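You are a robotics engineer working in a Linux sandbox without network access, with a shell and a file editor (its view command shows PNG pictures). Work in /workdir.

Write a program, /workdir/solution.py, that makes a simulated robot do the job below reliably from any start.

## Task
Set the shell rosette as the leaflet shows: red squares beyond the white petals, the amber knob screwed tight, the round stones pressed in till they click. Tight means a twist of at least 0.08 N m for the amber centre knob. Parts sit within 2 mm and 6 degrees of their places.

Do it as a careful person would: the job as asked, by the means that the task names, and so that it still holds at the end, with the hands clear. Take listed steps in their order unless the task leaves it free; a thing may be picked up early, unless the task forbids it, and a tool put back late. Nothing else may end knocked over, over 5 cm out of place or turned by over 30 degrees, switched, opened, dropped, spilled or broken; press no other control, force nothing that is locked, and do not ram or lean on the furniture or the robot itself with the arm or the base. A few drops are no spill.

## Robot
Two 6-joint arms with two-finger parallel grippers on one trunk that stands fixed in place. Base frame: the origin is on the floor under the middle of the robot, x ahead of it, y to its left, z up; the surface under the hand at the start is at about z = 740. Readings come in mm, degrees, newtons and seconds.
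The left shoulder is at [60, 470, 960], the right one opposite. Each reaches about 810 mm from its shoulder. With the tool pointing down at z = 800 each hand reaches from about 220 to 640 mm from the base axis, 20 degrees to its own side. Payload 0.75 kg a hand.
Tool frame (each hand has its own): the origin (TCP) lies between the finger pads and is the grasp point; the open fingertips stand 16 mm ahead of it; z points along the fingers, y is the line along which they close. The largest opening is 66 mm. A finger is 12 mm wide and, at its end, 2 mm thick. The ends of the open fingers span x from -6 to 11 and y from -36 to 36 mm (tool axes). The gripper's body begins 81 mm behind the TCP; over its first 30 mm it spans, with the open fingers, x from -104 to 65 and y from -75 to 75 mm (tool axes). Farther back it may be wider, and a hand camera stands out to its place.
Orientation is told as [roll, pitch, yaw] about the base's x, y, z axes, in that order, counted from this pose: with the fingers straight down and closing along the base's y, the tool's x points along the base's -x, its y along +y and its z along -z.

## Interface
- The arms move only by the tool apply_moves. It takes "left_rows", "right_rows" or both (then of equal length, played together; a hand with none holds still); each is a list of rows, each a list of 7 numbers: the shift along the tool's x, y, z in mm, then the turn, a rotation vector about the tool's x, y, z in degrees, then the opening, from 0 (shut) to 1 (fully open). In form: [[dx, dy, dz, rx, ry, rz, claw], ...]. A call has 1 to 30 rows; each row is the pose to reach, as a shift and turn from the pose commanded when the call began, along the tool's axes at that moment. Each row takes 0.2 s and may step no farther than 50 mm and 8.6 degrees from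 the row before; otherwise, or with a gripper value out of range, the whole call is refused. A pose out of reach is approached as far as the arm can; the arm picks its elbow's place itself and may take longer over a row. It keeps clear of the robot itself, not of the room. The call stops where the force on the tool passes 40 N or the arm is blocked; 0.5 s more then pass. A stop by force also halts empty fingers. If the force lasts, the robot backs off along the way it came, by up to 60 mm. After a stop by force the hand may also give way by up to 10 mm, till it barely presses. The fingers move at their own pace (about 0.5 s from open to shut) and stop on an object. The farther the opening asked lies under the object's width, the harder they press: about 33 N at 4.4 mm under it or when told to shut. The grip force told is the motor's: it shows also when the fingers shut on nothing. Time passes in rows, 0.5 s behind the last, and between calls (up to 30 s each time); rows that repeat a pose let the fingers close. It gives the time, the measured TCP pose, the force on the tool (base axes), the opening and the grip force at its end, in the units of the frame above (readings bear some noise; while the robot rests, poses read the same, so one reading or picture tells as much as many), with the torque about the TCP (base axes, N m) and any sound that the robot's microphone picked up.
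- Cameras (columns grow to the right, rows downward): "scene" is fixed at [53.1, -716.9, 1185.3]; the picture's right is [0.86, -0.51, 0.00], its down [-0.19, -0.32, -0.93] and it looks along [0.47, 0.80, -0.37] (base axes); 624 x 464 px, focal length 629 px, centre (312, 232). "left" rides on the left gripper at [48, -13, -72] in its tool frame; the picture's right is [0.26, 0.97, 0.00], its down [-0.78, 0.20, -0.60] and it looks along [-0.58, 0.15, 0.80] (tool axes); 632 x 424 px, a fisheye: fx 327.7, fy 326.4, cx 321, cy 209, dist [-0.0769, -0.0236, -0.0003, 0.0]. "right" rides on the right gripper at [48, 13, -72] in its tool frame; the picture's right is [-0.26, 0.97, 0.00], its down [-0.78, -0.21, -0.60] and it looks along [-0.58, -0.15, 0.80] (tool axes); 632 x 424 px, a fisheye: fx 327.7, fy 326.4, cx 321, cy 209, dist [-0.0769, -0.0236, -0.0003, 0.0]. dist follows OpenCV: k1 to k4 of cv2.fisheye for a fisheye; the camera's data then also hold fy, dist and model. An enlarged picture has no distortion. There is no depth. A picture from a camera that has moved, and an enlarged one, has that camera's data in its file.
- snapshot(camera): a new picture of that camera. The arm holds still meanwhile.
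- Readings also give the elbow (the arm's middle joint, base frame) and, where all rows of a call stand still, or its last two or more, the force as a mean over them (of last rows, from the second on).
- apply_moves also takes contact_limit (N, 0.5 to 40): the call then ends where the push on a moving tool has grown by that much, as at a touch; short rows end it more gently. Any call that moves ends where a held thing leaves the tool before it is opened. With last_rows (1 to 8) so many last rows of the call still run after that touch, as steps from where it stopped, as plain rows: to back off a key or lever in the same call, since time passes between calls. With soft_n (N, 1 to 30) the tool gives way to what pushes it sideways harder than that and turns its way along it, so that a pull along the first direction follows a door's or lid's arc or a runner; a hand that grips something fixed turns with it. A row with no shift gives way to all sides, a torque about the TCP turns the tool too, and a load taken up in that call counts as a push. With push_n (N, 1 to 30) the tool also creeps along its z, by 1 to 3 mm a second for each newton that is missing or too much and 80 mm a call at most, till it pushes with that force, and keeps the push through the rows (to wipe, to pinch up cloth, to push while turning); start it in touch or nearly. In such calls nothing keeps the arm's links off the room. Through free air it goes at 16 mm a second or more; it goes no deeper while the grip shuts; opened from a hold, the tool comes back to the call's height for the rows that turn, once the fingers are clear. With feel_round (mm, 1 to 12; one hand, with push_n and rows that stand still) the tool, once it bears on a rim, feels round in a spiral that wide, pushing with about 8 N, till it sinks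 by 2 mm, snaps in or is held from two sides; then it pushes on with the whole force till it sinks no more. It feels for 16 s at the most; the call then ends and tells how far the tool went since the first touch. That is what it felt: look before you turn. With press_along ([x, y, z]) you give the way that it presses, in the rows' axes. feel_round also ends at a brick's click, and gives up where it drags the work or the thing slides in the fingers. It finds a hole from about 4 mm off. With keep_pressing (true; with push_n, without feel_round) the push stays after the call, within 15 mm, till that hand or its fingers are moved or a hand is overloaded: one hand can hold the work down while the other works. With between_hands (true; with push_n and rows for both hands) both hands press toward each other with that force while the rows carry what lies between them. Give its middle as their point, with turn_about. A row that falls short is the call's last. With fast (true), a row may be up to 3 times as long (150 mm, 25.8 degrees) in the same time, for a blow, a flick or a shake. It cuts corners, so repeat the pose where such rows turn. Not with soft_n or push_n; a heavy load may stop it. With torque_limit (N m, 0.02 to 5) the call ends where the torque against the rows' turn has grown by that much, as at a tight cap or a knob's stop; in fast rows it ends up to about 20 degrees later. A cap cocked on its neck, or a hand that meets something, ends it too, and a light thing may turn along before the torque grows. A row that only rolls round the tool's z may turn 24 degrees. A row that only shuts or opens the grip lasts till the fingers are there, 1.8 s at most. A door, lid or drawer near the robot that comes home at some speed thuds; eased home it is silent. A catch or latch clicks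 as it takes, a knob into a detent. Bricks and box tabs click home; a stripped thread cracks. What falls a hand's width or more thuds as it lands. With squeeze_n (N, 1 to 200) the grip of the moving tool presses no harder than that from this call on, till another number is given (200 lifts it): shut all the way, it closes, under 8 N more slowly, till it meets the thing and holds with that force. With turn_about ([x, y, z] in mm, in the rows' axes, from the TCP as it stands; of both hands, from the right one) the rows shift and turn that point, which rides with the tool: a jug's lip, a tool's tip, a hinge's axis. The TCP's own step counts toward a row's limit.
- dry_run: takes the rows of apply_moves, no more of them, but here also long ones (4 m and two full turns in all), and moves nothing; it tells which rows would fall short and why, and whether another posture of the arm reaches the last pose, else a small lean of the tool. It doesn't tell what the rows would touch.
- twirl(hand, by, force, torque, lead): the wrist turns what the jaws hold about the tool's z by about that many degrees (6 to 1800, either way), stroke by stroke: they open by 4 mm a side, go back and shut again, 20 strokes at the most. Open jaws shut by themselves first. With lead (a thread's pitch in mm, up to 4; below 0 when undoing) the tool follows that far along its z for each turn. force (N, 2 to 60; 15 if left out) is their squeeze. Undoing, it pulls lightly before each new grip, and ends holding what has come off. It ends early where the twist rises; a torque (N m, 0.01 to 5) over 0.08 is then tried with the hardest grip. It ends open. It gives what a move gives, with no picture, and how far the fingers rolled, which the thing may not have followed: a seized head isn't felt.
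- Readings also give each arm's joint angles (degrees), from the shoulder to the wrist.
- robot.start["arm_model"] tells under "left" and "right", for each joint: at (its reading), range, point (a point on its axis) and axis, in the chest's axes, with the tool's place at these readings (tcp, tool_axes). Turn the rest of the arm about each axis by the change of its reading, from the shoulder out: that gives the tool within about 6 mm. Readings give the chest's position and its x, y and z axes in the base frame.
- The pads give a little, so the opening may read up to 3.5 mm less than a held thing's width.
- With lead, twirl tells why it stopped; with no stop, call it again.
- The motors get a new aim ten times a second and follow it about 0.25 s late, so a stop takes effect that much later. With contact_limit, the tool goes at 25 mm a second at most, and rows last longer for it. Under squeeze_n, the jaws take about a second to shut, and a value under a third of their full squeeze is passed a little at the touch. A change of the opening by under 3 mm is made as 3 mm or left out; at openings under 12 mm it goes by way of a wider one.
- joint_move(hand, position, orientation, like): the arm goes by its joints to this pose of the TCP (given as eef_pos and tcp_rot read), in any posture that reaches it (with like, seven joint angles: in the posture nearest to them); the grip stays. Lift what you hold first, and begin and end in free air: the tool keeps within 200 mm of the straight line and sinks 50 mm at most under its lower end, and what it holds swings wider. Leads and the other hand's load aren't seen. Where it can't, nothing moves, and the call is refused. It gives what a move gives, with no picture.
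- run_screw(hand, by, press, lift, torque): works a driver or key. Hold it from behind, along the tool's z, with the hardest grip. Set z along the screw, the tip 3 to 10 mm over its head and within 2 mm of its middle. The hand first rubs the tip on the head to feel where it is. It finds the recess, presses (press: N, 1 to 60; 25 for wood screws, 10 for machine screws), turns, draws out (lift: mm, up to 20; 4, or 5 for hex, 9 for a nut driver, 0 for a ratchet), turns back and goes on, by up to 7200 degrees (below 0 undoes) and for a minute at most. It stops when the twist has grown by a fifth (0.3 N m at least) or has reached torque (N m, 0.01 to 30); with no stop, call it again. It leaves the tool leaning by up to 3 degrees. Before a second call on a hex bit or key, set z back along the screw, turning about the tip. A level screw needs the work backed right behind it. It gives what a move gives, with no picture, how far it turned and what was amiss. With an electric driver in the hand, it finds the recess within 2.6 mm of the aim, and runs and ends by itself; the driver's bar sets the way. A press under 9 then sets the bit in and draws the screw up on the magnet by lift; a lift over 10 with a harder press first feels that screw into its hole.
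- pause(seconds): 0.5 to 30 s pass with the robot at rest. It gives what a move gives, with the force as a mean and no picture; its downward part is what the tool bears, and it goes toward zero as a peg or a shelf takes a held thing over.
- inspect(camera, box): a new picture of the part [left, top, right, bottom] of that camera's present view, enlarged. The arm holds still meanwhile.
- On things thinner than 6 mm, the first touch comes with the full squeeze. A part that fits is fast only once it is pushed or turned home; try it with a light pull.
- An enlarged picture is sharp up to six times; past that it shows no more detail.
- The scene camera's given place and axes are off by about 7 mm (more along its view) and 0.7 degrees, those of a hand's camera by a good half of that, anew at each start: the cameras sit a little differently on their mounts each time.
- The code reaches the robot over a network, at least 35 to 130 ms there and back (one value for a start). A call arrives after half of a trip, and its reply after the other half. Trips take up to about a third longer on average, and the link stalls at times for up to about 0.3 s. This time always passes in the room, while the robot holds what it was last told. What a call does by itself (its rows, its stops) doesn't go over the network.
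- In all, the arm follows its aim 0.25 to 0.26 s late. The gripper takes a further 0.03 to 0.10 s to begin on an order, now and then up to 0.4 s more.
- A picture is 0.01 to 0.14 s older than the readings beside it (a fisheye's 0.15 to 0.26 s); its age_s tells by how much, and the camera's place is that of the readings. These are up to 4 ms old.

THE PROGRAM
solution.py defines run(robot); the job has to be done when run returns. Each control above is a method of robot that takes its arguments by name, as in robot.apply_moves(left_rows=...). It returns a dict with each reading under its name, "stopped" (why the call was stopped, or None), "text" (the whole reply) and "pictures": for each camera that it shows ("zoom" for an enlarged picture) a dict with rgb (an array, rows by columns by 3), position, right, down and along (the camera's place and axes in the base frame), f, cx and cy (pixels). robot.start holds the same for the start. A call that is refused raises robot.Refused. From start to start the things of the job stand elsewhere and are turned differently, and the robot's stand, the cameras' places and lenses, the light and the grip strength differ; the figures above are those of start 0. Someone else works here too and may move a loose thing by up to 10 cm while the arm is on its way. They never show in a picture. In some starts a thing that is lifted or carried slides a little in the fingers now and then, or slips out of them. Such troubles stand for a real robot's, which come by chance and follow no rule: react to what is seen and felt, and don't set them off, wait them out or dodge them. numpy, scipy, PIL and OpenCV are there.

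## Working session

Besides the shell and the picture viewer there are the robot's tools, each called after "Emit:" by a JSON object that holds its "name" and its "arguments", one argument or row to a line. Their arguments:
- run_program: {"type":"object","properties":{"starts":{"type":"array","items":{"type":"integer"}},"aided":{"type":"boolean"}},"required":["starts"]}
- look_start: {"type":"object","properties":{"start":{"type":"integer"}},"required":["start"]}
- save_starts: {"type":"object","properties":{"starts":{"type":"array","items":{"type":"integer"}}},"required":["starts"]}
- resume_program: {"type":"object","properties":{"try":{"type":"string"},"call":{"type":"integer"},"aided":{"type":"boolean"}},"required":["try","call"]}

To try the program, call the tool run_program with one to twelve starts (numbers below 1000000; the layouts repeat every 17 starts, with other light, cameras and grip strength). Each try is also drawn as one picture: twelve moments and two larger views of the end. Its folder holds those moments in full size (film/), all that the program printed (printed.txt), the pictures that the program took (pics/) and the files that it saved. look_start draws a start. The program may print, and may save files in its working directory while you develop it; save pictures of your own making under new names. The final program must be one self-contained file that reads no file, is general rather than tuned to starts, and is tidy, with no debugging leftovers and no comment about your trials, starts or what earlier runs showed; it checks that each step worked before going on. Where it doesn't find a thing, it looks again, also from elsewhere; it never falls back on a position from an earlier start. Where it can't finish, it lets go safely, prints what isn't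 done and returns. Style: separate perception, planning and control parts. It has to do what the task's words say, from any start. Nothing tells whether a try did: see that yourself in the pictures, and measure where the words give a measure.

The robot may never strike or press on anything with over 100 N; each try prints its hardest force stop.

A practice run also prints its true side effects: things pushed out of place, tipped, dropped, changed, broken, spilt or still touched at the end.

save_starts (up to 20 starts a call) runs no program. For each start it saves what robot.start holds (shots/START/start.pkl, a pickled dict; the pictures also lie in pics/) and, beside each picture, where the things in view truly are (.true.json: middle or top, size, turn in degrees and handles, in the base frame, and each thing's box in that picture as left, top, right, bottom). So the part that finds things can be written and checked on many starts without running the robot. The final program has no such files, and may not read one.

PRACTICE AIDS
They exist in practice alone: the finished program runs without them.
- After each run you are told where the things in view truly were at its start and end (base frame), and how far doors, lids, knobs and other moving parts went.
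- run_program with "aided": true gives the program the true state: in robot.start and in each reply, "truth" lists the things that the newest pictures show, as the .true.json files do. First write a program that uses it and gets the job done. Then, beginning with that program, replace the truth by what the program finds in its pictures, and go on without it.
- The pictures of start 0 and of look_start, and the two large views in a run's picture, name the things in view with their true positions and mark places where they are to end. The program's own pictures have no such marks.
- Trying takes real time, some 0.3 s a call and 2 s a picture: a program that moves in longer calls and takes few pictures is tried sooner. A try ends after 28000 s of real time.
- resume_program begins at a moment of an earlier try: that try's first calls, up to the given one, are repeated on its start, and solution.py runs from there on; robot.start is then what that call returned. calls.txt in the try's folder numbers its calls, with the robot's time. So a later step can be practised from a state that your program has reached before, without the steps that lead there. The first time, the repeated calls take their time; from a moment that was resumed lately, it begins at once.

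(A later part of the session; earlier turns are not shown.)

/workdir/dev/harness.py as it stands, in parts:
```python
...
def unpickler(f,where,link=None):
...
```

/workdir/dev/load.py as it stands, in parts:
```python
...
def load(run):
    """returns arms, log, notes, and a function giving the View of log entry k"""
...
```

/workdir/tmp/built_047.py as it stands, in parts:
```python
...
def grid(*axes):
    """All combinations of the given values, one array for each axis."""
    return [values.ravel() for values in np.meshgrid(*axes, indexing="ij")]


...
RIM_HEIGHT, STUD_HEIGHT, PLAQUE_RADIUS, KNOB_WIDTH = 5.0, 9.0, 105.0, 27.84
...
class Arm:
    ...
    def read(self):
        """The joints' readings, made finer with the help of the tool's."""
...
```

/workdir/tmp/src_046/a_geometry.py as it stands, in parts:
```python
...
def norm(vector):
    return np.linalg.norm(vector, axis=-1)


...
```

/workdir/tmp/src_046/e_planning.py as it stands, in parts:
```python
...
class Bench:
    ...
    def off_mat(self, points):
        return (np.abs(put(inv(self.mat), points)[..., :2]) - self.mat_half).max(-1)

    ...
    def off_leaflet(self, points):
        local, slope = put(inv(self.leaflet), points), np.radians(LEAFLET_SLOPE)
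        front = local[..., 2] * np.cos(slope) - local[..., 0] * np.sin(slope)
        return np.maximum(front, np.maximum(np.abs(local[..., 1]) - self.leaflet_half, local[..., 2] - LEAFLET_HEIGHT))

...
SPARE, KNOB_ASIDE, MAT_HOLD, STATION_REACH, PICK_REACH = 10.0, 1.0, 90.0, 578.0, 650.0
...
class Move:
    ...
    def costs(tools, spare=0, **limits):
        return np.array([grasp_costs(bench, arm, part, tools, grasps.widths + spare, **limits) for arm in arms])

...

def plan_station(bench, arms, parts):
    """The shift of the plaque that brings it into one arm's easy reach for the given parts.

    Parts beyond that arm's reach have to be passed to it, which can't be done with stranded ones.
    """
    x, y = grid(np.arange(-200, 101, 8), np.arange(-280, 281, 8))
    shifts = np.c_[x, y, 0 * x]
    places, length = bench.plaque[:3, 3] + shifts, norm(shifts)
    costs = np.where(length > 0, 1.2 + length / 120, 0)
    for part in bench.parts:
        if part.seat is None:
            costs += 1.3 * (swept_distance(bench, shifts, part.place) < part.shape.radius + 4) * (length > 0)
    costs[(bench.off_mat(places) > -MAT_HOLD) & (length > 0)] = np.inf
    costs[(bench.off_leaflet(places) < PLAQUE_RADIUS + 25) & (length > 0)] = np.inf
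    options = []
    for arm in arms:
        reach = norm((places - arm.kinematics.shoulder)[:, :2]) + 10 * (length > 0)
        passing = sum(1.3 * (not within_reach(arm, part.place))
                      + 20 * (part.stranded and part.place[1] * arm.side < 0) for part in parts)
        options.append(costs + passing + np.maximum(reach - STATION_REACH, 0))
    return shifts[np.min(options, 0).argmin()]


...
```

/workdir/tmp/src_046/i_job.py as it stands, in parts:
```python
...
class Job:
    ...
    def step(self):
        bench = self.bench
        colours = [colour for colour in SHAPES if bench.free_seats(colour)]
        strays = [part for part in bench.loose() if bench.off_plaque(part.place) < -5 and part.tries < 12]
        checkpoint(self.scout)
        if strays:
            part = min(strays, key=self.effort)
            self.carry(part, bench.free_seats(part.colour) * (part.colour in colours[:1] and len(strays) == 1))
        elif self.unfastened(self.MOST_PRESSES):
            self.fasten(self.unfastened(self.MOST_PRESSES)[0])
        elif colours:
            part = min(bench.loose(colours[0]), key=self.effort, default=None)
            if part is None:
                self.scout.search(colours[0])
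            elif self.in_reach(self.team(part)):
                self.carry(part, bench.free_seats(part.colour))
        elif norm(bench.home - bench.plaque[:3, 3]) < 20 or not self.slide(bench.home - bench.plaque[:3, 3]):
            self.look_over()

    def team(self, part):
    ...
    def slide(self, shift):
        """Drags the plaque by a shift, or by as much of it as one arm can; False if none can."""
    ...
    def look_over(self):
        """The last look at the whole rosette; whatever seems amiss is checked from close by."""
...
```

```bash
cd /workdir && sed -n 60,140p dev/harness.py; ls runs/046_start119/ck | head -5; python3 -c "
import json;print(json.dumps(json.load(open('shots/0/pics/000_scene.true.json')))[:1800])"
```

```text
def checkpoint(scout,**more):
    if not CUR['live']: return
    r=CUR['robot']; link=scout.arms[0].link
    for a in scout.arms: a.last_read=(None,None)
    os.makedirs('ck',exist_ok=True)
    if not os.path.exists('ck/start.pkl'): pickle.dump(r.start,open('ck/start.pkl','wb'))
    lens=[a.lens for a in scout.arms]
    for a in scout.arms: a.lens=None
    _P(open(f'ck/{r.n}.pkl','wb')).dump(dict(n=r.n,scout=scout,state={k:v for k,v in link.state.items() if k!='pictures'},more=more))
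    for a,l in zip(scout.arms,lens): a.lens=l
    done=sum(1+p.fast for p in scout.bench.parts if p.seat is not None)
    CUR['idle']=0 if done!=CUR.get('done') else CUR['idle']+1; CUR['done']=done
    if CUR['idle']>16 or CUR['setbacks']>CUR['most'] or time.time()-CUR['t0']>CUR['limit']: raise Enough()
builtins.checkpoint=checkpoint
def revive(r,run,n):
    job=M['Job'].__new__(M['Job']); link=M['Link'](r); d=folder(run)
    c=unpickler(open(f'{d}/ck/{n}.pkl','rb'),d,link).load(); start=pickle.load(open(f'{d}/ck/start.pkl','rb'))
    for a in c['scout'].arms: a.lens=start['pictures'][a.name]
    link.state=r.start if 'left_eef_pos' in r.start else c['state']; r.start=start
    for p in c['scout'].bench.parts+c['scout'].bench.phantoms: vars(p).setdefault('stranded',False); vars(p).setdefault('shunts',0); vars(p).setdefault('fumbles',[]); vars(p).setdefault('first_place',p.place)
    vars(c["scout"].bench).setdefault("blocked",[]); c['scout'].bench.lost=list(c['scout'].bench.lost) if isinstance(c['scout'].bench.lost,list) else []
    S=c['scout']; job.scout,job.arms,job.bench,job.hands,job.done=S,S.arms,S.bench,M['Hands'](S),False
    return job
def restore(robot,run,n):
    r=wrap(robot,n); return r,revive(r,run,n)
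def offline(): CUR.update(live=False,cases=False); np.set_printoptions(precision=2)
def replay(run,n,record=False):
    CUR.update(live=False,cases=record,dir=folder(run)); r=CUR['robot']=Replay(folder(run),n); return revive(r,run,n)
def bgr(v): return np.ascontiguousarray(v.rgb[...,::-1].astype(np.uint8))
def draw(im,v,P,col=(0,255,0)):
    h=cv2.convexHull(v.project(P).astype(np.float32))[:,0]; cv2.polylines(im,[(h*16).astype(np.int32)],True,col,1,cv2.LINE_AA,4); return im
def go(robot,most=99,limit=1e9,resume=None):
    CUR.update(most=most,limit=limit,t0=time.time(),setbacks=0)
    if resume: r,job=restore(robot,*resume)
    else: r=wrap(robot); job=M['Job'](r)
    try:
        for stage in (job.work,job.withdraw):
            try: stage()
            except (M['Setback'],M['GiveUp']) as e: print('Stopping',e)
        print(job.report())
    except Enough: print('enough')
    finally: r.save(); print('real',round(time.time()-CUR['t0']))
107.pkl
124.pkl
139.pkl
166.pkl
278.pkl
{"time_s": 0.0, "things": [{"name": "round plaque", "centre": [480.0, 35.0, 764.0], "size": [210.0, 209.0, 29.0], "yaw": -91.0, "tilt": 0, "foot_top_z": [750.0, 779.0], "box": [226, 252, 366, 324]}, {"name": "white shell petal", "centre": [447.0, 304.0, 757.0], "size": [40.0, 22.0, 15.0], "yaw": 28.0, "tilt": 0, "foot_top_z": [750.0, 765.0], "box": [201, 229, 218, 242]}, {"name": "red square stone", "centre": [499.0, -203.0, 757.0], "size": [18.0, 18.0, 15.0], "yaw": 156.0, "tilt": 0, "foot_top_z": [750.0, 765.0], "box": [396, 350, 414, 367]}, {"name": "pink shell petal", "centre": [375.0, 183.0, 757.0], "size": [40.0, 22.0, 15.0], "yaw": 178.0, "tilt": 0, "foot_top_z": [750.0, 765.0], "box": [183, 261, 207, 275]}, {"name": "blue square stone", "centre": [390.0, -97.0, 757.0], "size": [18.0, 18.0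, 15.0], "yaw": -70.0, "tilt": 0, "foot_top_z": [750.0, 765.0], "box": [277, 334, 296, 352]}, {"name": "white shell petal", "centre": [358.0, 278.0, 757.0], "size": [40.0, 22.0, 15.0], "yaw": -176.0, "tilt": 0, "foot_top_z": [750.0, 765.0], "box": [154, 244, 177, 257]}, {"name": "red square stone", "centre": [383.0, -266.0, 757.0], "size": [18.0, 18.0, 15.0], "yaw": -121.0, "tilt": 0, "foot_top_z": [750.0, 765.0], "box": [349, 406, 367, 426]}, {"name": "pink shell petal", "centre": [551.0, 190.0, 757.0], "size": [40.0, 22.0, 15.0], "yaw": -59.0, "tilt": 0, "foot_top_z": [750.0, 765.0], "box": [278, 240, 298, 252]}, {"name": "blue square stone", "centre": [553.0, -134.0, 757.0], "size": [18.0, 18.0, 15.0], "yaw": -77.0, "tilt": 0, "foot_top_z": [750.0, 765.0], "box": [395, 315, 412, 332]}, {"name": "white shell petal", "centre": [581.0, 249.0, 757.0], "size": [40.0, 22.0, 15.0], "yaw": 47.0, "tilt": 0, "foot_top_z": [750.0, 765.0], "box": [281, 225, 293, 239]}, {"name": "red squa
```

```bash
cd /workdir && cat > dev/t51.py <<'E'
"""how the home place lies to the mat and the leaflet; and whether the leaflet moved in any film"""
import sys; sys.path[:0]=['/workdir/src','/workdir/dev']
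from harness import *
import cv2
for d in sorted(glob.glob('/workdir/runs/04[0-6]_*')):
    ks=sorted(int(os.path.basename(f)[:-4]) for f in glob.glob(d+'/ck/[0-9]*.pkl'))
    if not ks: continue
    try: b0,b1=[unpickler(open(f'{d}/ck/{k}.pkl','rb'),d).load()['scout'].bench for k in (ks[0],ks[-1])]
    except Exception as e: print(d,e); continue
    print(d[-14:], 'home',b0.home[:2].round(),'mat %4.0f leaflet %4.0f'%(b0.off_mat(b0.home),b0.off_leaflet(b0.home)-105),'half',b0.mat_half.round(),
      '| shift',(b1.home-b0.home)[:2].round(),'mat %4.0f leaflet %4.0f'%(b1.off_mat(b1.home),b1.off_leaflet(b1.home)-105), 'end %3.0f'%np.linalg.norm(b1.home-b1.plaque[:3,3]))
E
python3 dev/t51.py
```

```text
ns/040_start67 home [536.  -5.] mat -121 leaflet   75 half [161. 311.] | shift [0. 0.] mat -121 leaflet   75 end   4
ns/040_start72 home [482.  17.] mat -123 leaflet   52 half [161. 312.] | shift [0. 0.] mat -123 leaflet   52 end   1
ns/040_start75 home [534.  52.] mat -122 leaflet   67 half [162. 311.] | shift [0. 0.] mat -122 leaflet   67 end   4
ns/040_start76 home [520.  68.] mat -122 leaflet   92 half [162. 312.] | shift [0. 0.] mat -122 leaflet   92 end   0
ns/040_start77 home [488.  19.] mat -120 leaflet   39 half [161. 310.] | shift [0. 0.] mat -120 leaflet   39 end   3
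ns/040_start78 home [481.  78.] mat -119 leaflet   63 half [161. 311.] | shift [0. 0.] mat -119 leaflet   63 end   4
ns/040_start79 home [489.  77.] mat -106 leaflet   59 half [162. 312.] | shift [0. 0.] mat -106 leaflet   59 end   4
ns/040_start80 home [580. -26.] mat -120 leaflet   50 half [161. 311.] | shift [0. 0.] mat -120 leaflet   50 end   2
ns/040_start81 home [487.  26.] mat -119 leaflet   50 half [161. 311.] | shift [0. 0.] mat -119 leaflet   50 end   3
ns/040_start82 home [526.  76.] mat -121 leaflet   87 half [160. 312.] | shift [0. 0.] mat -121 leaflet   87 end   6
ns/040_start83 home [502. -40.] mat  -95 leaflet   33 half [161. 311.] | shift [0. 0.] mat  -95 leaflet   33 end   3
ns/040_start84 home [536.  -5.] mat -122 leaflet   74 half [161. 310.] | shift [0. 0.] mat -122 leaflet   74 end 127
ns/041_start72 home [482.  17.] mat -123 leaflet   52 half [161. 312.] | shift [0. 0.] mat -123 leaflet   52 end   1
ns/041_start85 home [480.  36.] mat -120 leaflet   68 half [161. 311.] | shift [0. 0.] mat -120 leaflet   68 end   4
ns/041_start86 home [537. -23.] mat -120 leaflet   89 half [161. 311.] | shift [0. 0.] mat -120 leaflet   89 end   4
ns/041_start87 home [559.  -2.] mat  -94 leaflet   68 half [161. 310.] | shift [0. 0.] mat  -94 leaflet   68 end   4
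ns/041_start88 home [551.  55.] mat  -88 leaflet   42 half [161. 312.] | shift [0. 0.] mat  -88 leaflet   42 end   3
ns/041_start89 home [481.  17.] mat -123 leaflet   51 half [162. 310.] | shift [0. 0.] mat -123 leaflet   51 end   4
ns/041_start90 home [477. 124.] mat -120 leaflet   53 half [160. 310.] | shift [0. 0.] mat -120 leaflet   53 end   5
ns/041_start91 home [485. 122.] mat -121 leaflet   70 half [160. 312.] | shift [0. 0.] mat -121 leaflet   70 end   2
ns/041_start92 home [533.  51.] mat -121 leaflet   66 half [161. 312.] | shift [0. 0.] mat -121 leaflet   66 end   1
ns/041_start93 home [521.  68.] mat -121 leaflet   92 half [161. 312.] | shift [ 17. -66.] mat -110 leaflet   84 end  44
ns/041_start94 home [487.  18.] mat -120 leaflet   39 half [161. 312.] | shift [0. 0.] mat -120 leaflet   39 end   1
ns/041_start95 home [481.  78.] mat -120 leaflet   64 half [161. 311.] | shift [0. 0.] mat -120 leaflet   64 end   2
s/042_start100 home [503. -40.] mat  -95 leaflet   33 half [161. 311.] | shift [0. 0.] mat  -95 leaflet   33 end   6
s/042_start101 home [536.  -5.] mat -122 leaflet   75 half [161. 311.] | shift [-31. -29.] mat -153 leaflet  100 end   3
s/042_start102 home [480.  35.] mat -120 leaflet   68 half [161. 311.] | shift [0. 0.] mat -120 leaflet   68 end   7
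s/042_start103 home [536. -23.] mat -120 leaflet   91 half [160. 311.] | shift [0. 0.] mat -120 leaflet   91 end   5
s/042_start104 home [559.  -2.] mat  -95 leaflet   69 half [161. 310.] | shift [0. 0.] mat  -95 leaflet   69 end   4
s/042_start105 home [551.  54.] mat  -89 leaflet   42 half [162. 312.] | shift [0. 0.] mat  -89 leaflet   42 end   2
s/042_start106 home [482.  17.] mat -123 leaflet   52 half [161. 311.] | shift [0. 0.] mat -123 leaflet   52 end   0
ns/042_start93 home [520.  67.] mat -121 leaflet   92 half [161. 311.] | shift [ 24. -59.] mat -102 leaflet   76 end   3
ns/042_start96 home [489.  76.] mat -107 leaflet   60 half [161. 311.] | shift [0. 0.] mat -107 leaflet   60 end   4
ns/042_start97 home [580. -25.] mat -121 leaflet   50 half [161. 311.] | shift [0. 0.] mat -121 leaflet   50 end 116
ns/042_start98 home [487.  26.] mat -118 leaflet   50 half [161. 309.] | shift [29. 34.] mat  -89 leaflet   19 end  11
ns/042_start99 home [527.  76.] mat -120 leaflet   86 half [161. 311.] | shift [0. 0.] mat -120 leaflet   86 end   2
ns/043_start97 home [580. -25.] mat -121 leaflet   50 half [161. 311.] | shift [0. 0.] mat -121 leaflet   50 end   0
ns/044_start97 home [580. -25.] mat -121 leaflet   50 half [161. 311.] | shift [-24. -17.] mat -145 leaflet   75 end 116
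s/045_start107 home [477. 124.] mat -121 leaflet   53 half [161. 311.] | shift [0. 0.] mat -121 leaflet   53 end   0
s/045_start108 home [497.  63.] mat -107 leaflet   59 half [161. 312.] | shift [0. 0.] mat -107 leaflet   59 end   4
s/045_start109 home [534.  52.] mat -122 leaflet   67 half [162. 312.] | shift [0. 0.] mat -122 leaflet   67 end   5
s/045_start110 home [521.  68.] mat -121 leaflet   92 half [161. 312.] | shift [0. 0.] mat -121 leaflet   92 end   2
s/045_start111 home [488.  20.] mat -120 leaflet   39 half [161. 311.] | shift [0. 0.] mat -120 leaflet   39 end   5
s/045_start112 home [481.  78.] mat -120 leaflet   63 half [161. 311.] | shift [0. 0.] mat -120 leaflet   63 end   6
s/045_start113 home [489.  76.] mat -106 leaflet   61 half [161. 311.] | shift [0. 0.] mat -106 leaflet   61 end   3
s/045_start114 home [580. -26.] mat -122 leaflet   50 half [161. 311.] | shift [0. 0.] mat -122 leaflet   50 end   4
s/045_start115 home [487.  27.] mat -118 leaflet   50 half [160. 311.] | shift [0. 0.] mat -118 leaflet   50 end   8
s/045_start116 home [526.  76.] mat -120 leaflet   87 half [160. 311.] | shift [0. 0.] mat -120 leaflet   87 end   0
s/045_start117 home [503. -41.] mat  -95 leaflet   33 half [160. 311.] | shift [0. 0.] mat  -95 leaflet   33 end   3
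s/045_start118 home [536.  -6.] mat -121 leaflet   75 half [161. 312.] | shift [0. 0.] mat -121 leaflet   75 end   6
s/046_start119 home [480.  35.] mat -119 leaflet   69 half [161. 311.] | shift [0. 0.] mat -119 leaflet   69 end   3
s/046_start120 home [537. -23.] mat -120 leaflet   89 half [161. 311.] | shift [0. 0.] mat -120 leaflet   89 end   3
s/046_start121 home [558.  -2.] mat  -94 leaflet   68 half [160. 311.] | shift [0. 0.] mat  -94 leaflet   68 end   2
s/046_start122 home [552.  56.] mat  -88 leaflet   42 half [161. 311.] | shift [0. 0.] mat  -88 leaflet   42 end   2
s/046_start123 home [481.  17.] mat -123 leaflet   52 half [161. 312.] | shift [0. 0.] mat -123 leaflet   52 end   3
s/046_start124 home [478. 125.] mat -119 leaflet   52 half [161. 310.] | shift [0. 0.] mat -119 leaflet   52 end  12
s/046_start125 home [485. 122.] mat -120 leaflet   71 half [160. 311.] | shift [0. 0.] mat -120 leaflet   71 end   5
s/046_start126 home [534.  51.] mat -122 leaflet   67 half [162. 312.] | shift [0. 0.] mat -122 leaflet   67 end   6
s/046_start127 home [520.  68.] mat -121 leaflet   92 half [162. 312.] | shift [0. 0.] mat -121 leaflet   92 end   2
s/046_start128 home [487.  19.] mat -120 leaflet   40 half [161. 311.] | shift [0. 0.] mat -120 leaflet   40 end   8
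s/046_start129 home [481.  78.] mat -120 leaflet   64 half [160. 311.] | shift [0. 0.] mat -120 leaflet   64 end   3
s/046_start130 home [490.  77.] mat -106 leaflet   60 half [161. 312.] | shift [0. 0.] mat -106 leaflet   60 end   5
```

```bash
cd /workdir && python3 - <<'E'
import glob,cv2,numpy as np
ds=[d for d in sorted(glob.glob('/workdir/runs/0[34]*_start*')) if d.split('/')[-1][:3] in ('039','040','041','042','045','046')]
print(len(ds))
for page in range(2):
    ims=[]
    for d in ds[36*page:36*page+36]:
        fs=sorted(glob.glob(d+'/film/*'))
        a,b=[cv2.cvtColor(cv2.imread(f),cv2.COLOR_BGR2GRAY) for f in (fs[0],fs[-1])]
        im=np.dstack([a,a,b])[40:,50:590]
        im=cv2.resize(np.clip(im*1.3,0,255).astype(np.uint8),(324,216),interpolation=cv2.INTER_AREA)
        cv2.putText(im,d.split('/')[-1],(5,14),0,0.45,(0,255,255),1); ims.append(im)
    while len(ims)%6: ims.append(0*ims[0])
    cv2.imwrite(f'/workdir/tmp/{"ab"[page]}.png',np.vstack([np.hstack(ims[i:i+6]) for i in range(0,len(ims),6)]))
E
```

```text
72
```

View /workdir/tmp/a.png

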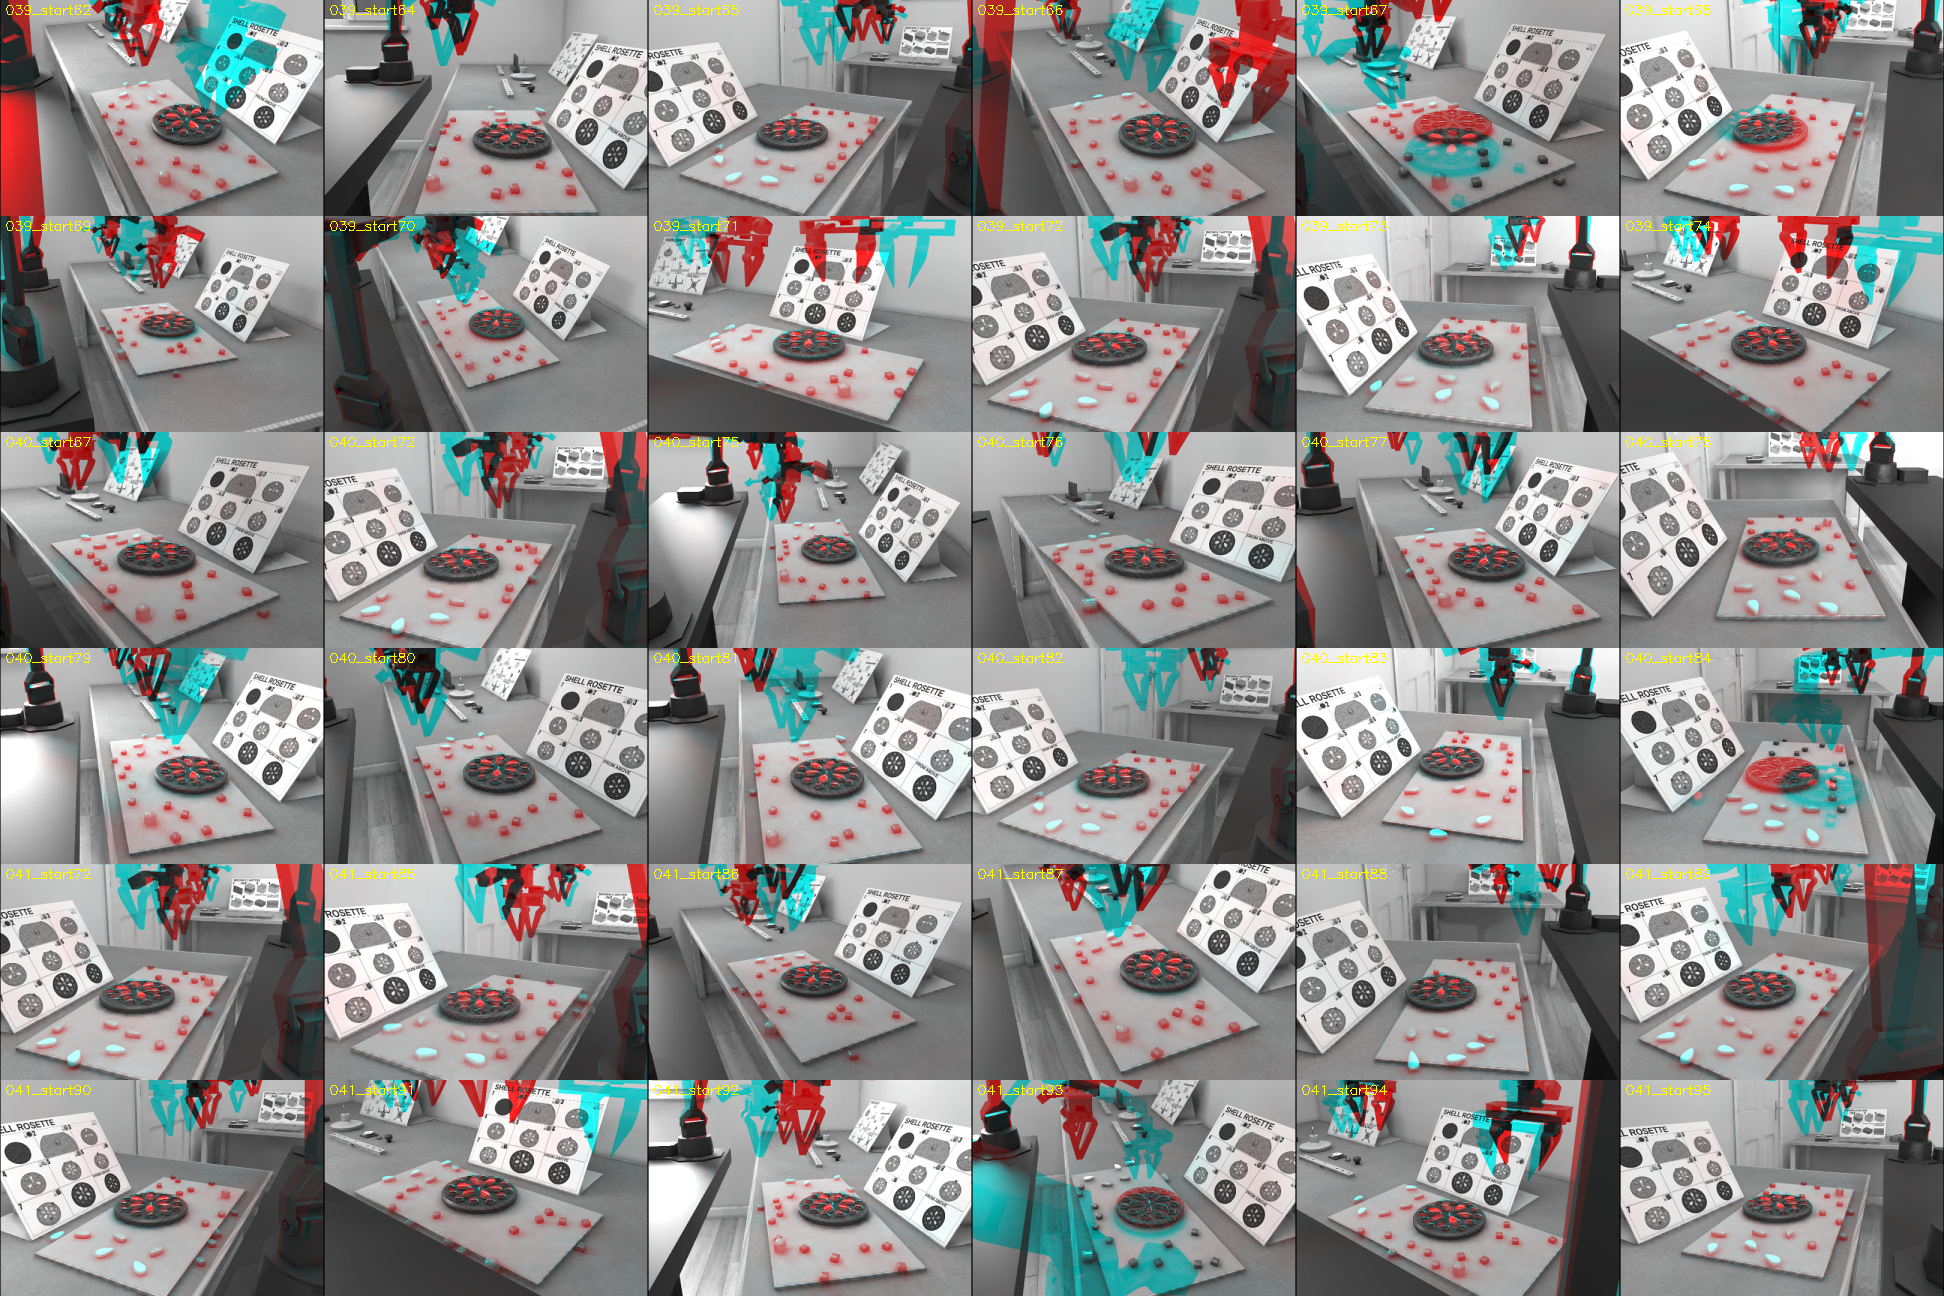

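View /workdir/tmp/b.png

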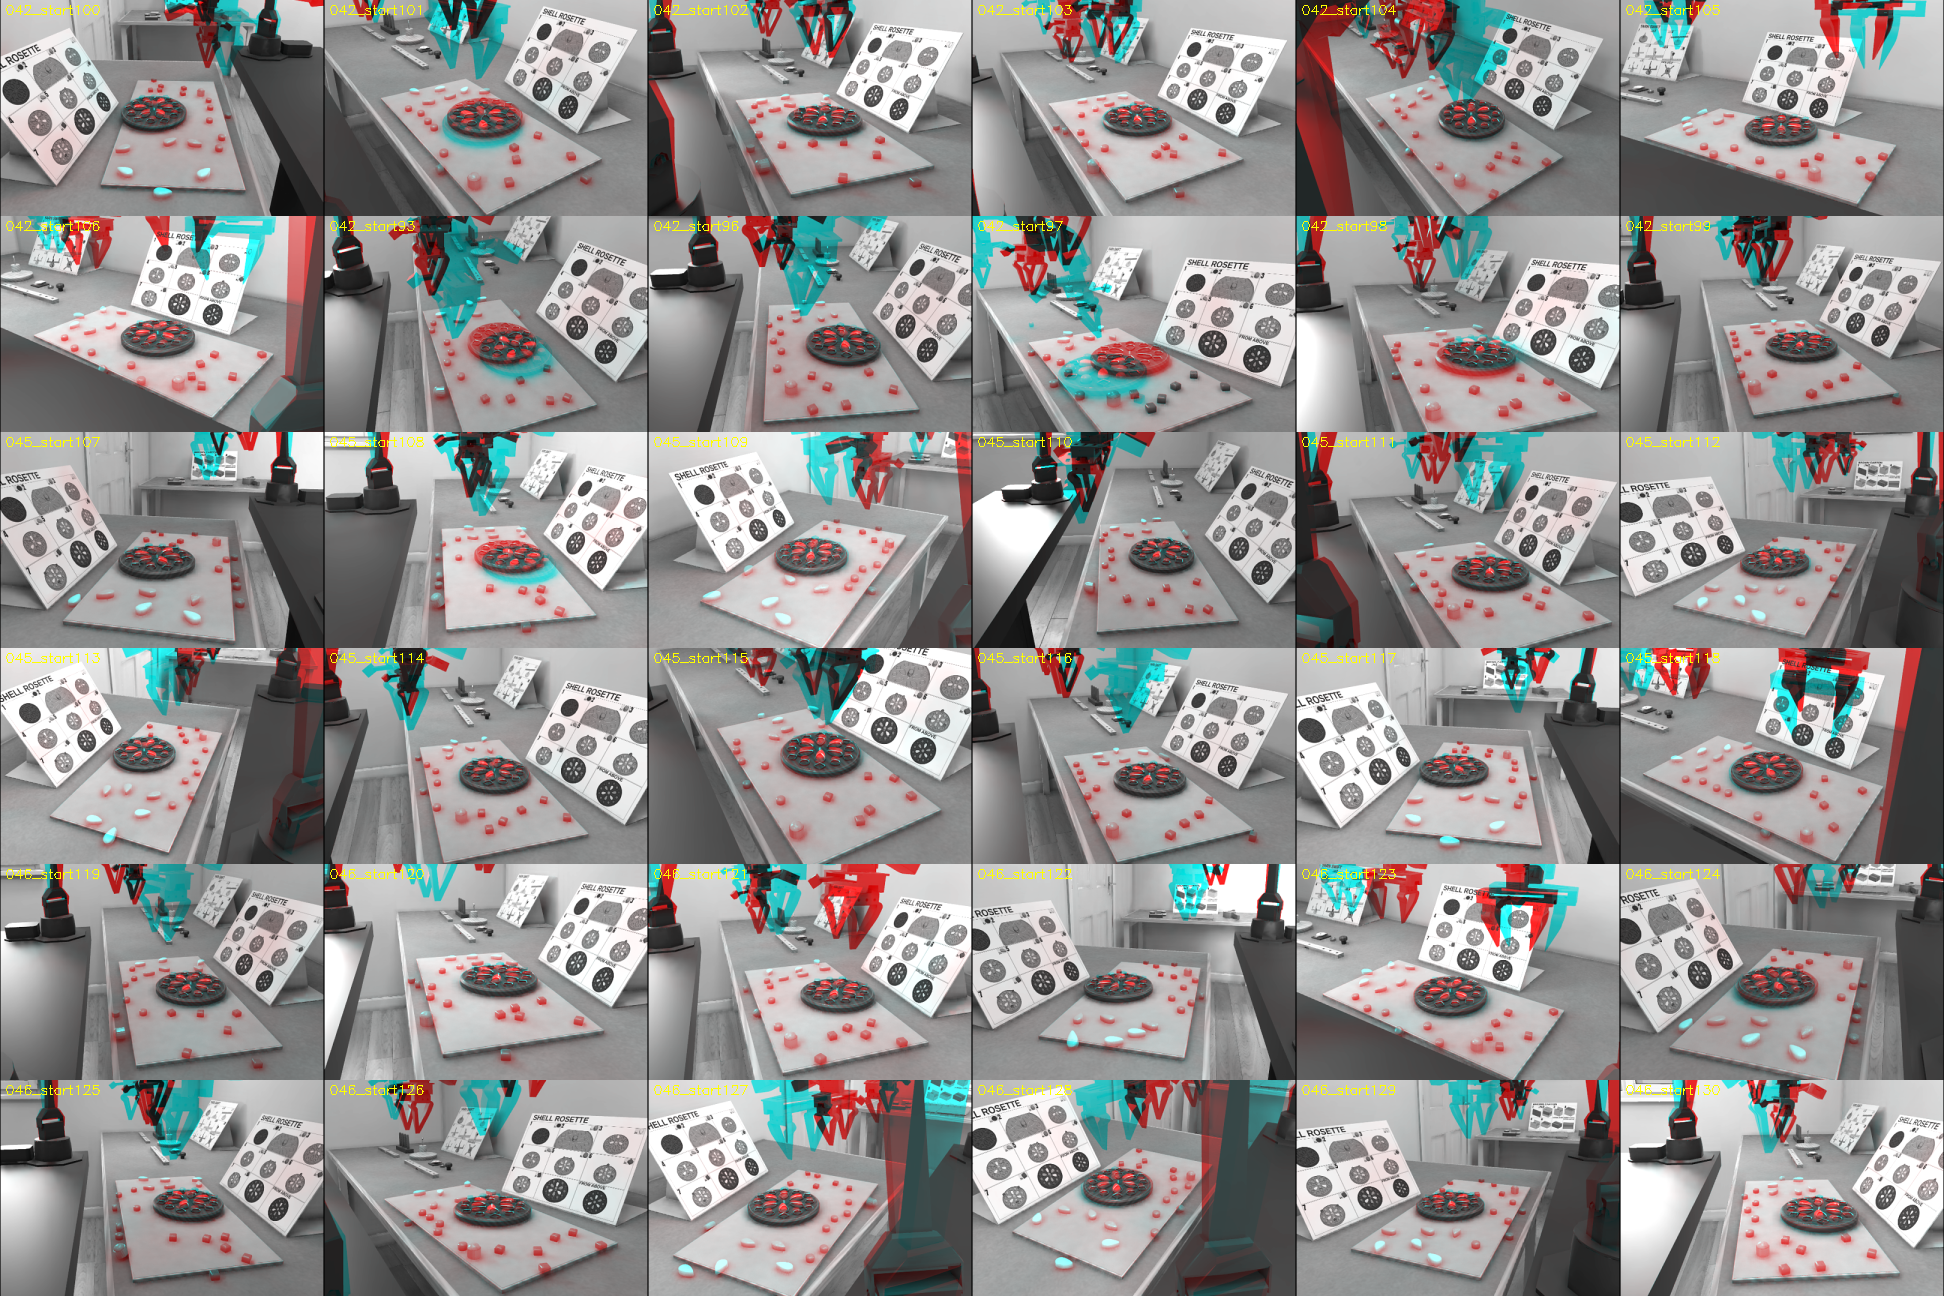

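```bash
cd /workdir && python3 - <<'E'
p='src/e_planning.py'; s=open(p).read()
old='''    costs[(bench.off_mat(places) > -MAT_HOLD) & (length > 0)] = np.inf
    costs[(bench.off_leaflet(places) < PLAQUE_RADIUS + 25) & (length > 0)] = np.inf
'''
new='''    costs[~fits_plaque(bench, places) & (length > 0)] = np.inf
'''
assert old in s; s=s.replace(old,new)
old='''def plan_station(bench, arms, parts):'''
new='''def fits_plaque(bench, places):
    """Whether the plaque may be slid to these places: well on the mat, and clear of the leaflet."""
    return (bench.off_mat(places) <= -MAT_HOLD) & (bench.off_leaflet(places) >= PLAQUE_RADIUS + 25)


def plan_return(bench):
    """The shift that takes the plaque back to its home, or as near to it as the plaque fits."""
    x, y = grid(np.arange(-160, 161, 4), np.arange(-160, 161, 4))
    places = bench.home + np.c_[x, y, 0 * x]
    places = np.r_[[bench.plaque[:3, 3]], places[fits_plaque(bench, places)]]
    return places[norm(places - bench.home).argmin()] - places[0]


def plan_station(bench, arms, parts):'''
assert s.count(old)==1; s=s.replace(old,new); open(p,'w').write(s)
p='src/i_job.py'; s=open(p).read()
old='''        elif norm(bench.home - bench.plaque[:3, 3]) < 20 or not self.slide(bench.home - bench.plaque[:3, 3]):
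            self.look_over()
'''
new='''        else:
            shift = plan_return(bench)
            if norm(shift) < 20 or not self.slide(shift):
                self.look_over()
'''
assert old in s; s=s.replace(old,new); open(p,'w').write(s)
E
python3 dev/build.py tmp/built_048.py && diff tmp/built_047.py tmp/built_048.py
cat > dev/t52.py <<'E'
"""plan_return on recorded benches, with the home shifted every way"""
import sys; sys.path[:0]=['/workdir/src','/workdir/dev']
from harness import *
plan_return,fits,shifted=M['plan_return'],M['fits_plaque'],M['shifted']
rng=np.random.default_rng(0); worst=[]
for d in sorted(glob.glob('/workdir/runs/04[56]_*')):
    ks=sorted(int(os.path.basename(f)[:-4]) for f in glob.glob(d+'/ck/[0-9]*.pkl'))
    S=unpickler(open(f'{d}/ck/{ks[-3]}.pkl','rb'),d).load()['scout']; b=S.bench; home=b.home.copy(); here=b.plaque[:3,3]
    s=plan_return(b); line=f"{d[-8:]} plain: {np.linalg.norm(here+s-home):.0f} mm from home, dz {s[2]:.2f} |"
    misses=[]
    for a in np.arange(0,360,30):
        b.home=home+100*np.array([np.cos(np.radians(a)),np.sin(np.radians(a)),0]); s=plan_return(b)
        assert not s.any() or fits(b,here+s), (d,a)
        misses.append(int(np.linalg.norm(here+s-b.home)))
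    print(line,misses)
E
python3 dev/t52.py
```

```text
2360 lines
1268a1269,1281
> def fits_plaque(bench, places):
>     """Whether the plaque may be slid to these places: well on the mat, and clear of the leaflet."""
>     return (bench.off_mat(places) <= -MAT_HOLD) & (bench.off_leaflet(places) >= PLAQUE_RADIUS + 25)
> 
> 
> def plan_return(bench):
>     """The shift that takes the plaque back to its home, or as near to it as the plaque fits."""
>     x, y = grid(np.arange(-160, 161, 4), np.arange(-160, 161, 4))
>     places = bench.home + np.c_[x, y, 0 * x]
>     places = np.r_[[bench.plaque[:3, 3]], places[fits_plaque(bench, places)]]
>     return places[norm(places - bench.home).argmin()] - places[0]
> 
> 
1281,1282c1294
<     costs[(bench.off_mat(places) > -MAT_HOLD) & (length > 0)] = np.inf
<     costs[(bench.off_leaflet(places) < PLAQUE_RADIUS + 25) & (length > 0)] = np.inf
---
>     costs[~fits_plaque(bench, places) & (length > 0)] = np.inf
2220,2221c2232,2235
<         elif norm(bench.home - bench.plaque[:3, 3]) < 20 or not self.slide(bench.home - bench.plaque[:3, 3]):
<             self.look_over()
---
>         else:
>             shift = plan_return(bench)
>             if norm(shift) < 20 or not self.slide(shift):
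>                 self.look_over()
start107 plain: 0 mm from home, dz 0.00 | [72, 56, 20, 0, 0, 0, 0, 0, 0, 0, 24, 60]
start108 plain: 0 mm from home, dz 0.00 | [84, 72, 32, 0, 0, 0, 0, 0, 0, 0, 36, 72]
start109 plain: 0 mm from home, dz 0.00 | [68, 60, 24, 0, 0, 0, 0, 0, 0, 0, 12, 52]
start110 plain: 0 mm from home, dz 0.00 | [69, 60, 28, 0, 0, 0, 0, 0, 0, 0, 12, 52]
start111 plain: 0 mm from home, dz 0.00 | [85, 68, 32, 0, 0, 0, 0, 0, 0, 0, 40, 76]
start112 plain: 0 mm from home, dz 0.00 | [72, 60, 24, 0, 0, 0, 0, 0, 0, 0, 25, 60]
start113 plain: 0 mm from home, dz 0.00 | [84, 72, 32, 0, 0, 0, 0, 0, 0, 0, 39, 72]
start114 plain: 0 mm from home, dz 0.00 | [72, 68, 39, 0, 0, 0, 0, 0, 0, 0, 20, 56]
start115 plain: 0 mm from home, dz 0.00 | [72, 67, 36, 0, 0, 0, 0, 0, 0, 0, 24, 60]
start116 plain: 0 mm from home, dz 0.00 | [72, 60, 20, 0, 0, 0, 0, 0, 0, 0, 24, 60]
start117 plain: 0 mm from home, dz 0.00 | [96, 84, 48, 0, 0, 0, 0, 0, 0, 4, 52, 84]
start118 plain: 0 mm from home, dz 0.00 | [72, 60, 20, 0, 0, 0, 0, 0, 0, 0, 20, 56]
start119 plain: 0 mm from home, dz 0.00 | [72, 60, 24, 0, 0, 0, 0, 0, 0, 0, 24, 60]
start120 plain: 0 mm from home, dz 0.00 | [72, 60, 20, 0, 0, 0, 0, 0, 0, 0, 20, 60]
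start121 plain: 0 mm from home, dz 0.00 | [100, 84, 48, 0, 0, 0, 0, 0, 0, 0, 48, 84]
start122 plain: 4 mm from home, dz 0.00 | [104, 88, 52, 4, 0, 0, 0, 0, 0, 4, 56, 92]
start123 plain: 0 mm from home, dz 0.00 | [72, 56, 16, 0, 0, 0, 0, 0, 0, 0, 28, 64]
start124 plain: 0 mm from home, dz 0.00 | [72, 60, 24, 0, 0, 0, 0, 0, 0, 0, 24, 60]
start125 plain: 0 mm from home, dz 0.00 | [72, 56, 20, 0, 0, 0, 0, 0, 0, 0, 24, 60]
start126 plain: 0 mm from home, dz 0.00 | [68, 60, 24, 0, 0, 0, 0, 0, 0, 0, 16, 52]
start127 plain: 0 mm from home, dz 0.00 | [69, 60, 28, 0, 0, 0, 0, 0, 0, 0, 12, 52]
start128 plain: 0 mm from home, dz 0.00 | [84, 68, 30, 0, 0, 0, 0, 0, 0, 0, 40, 76]
start129 plain: 0 mm from home, dz 0.00 | [72, 60, 24, 0, 0, 0, 0, 0, 0, 0, 24, 60]
start130 plain: 0 mm from home, dz 0.00 | [84, 72, 32, 0, 0, 0, 0, 0, 0, 0, 39, 72]
```

```bash
cd /workdir && cp tmp/built_048.py solution.py && python3 -c "import solution" && awk 'length>120' solution.py | wc -l && md5sum solution.py
```

```text
0
539310a857b7814765af364638762afe  solution.py
```

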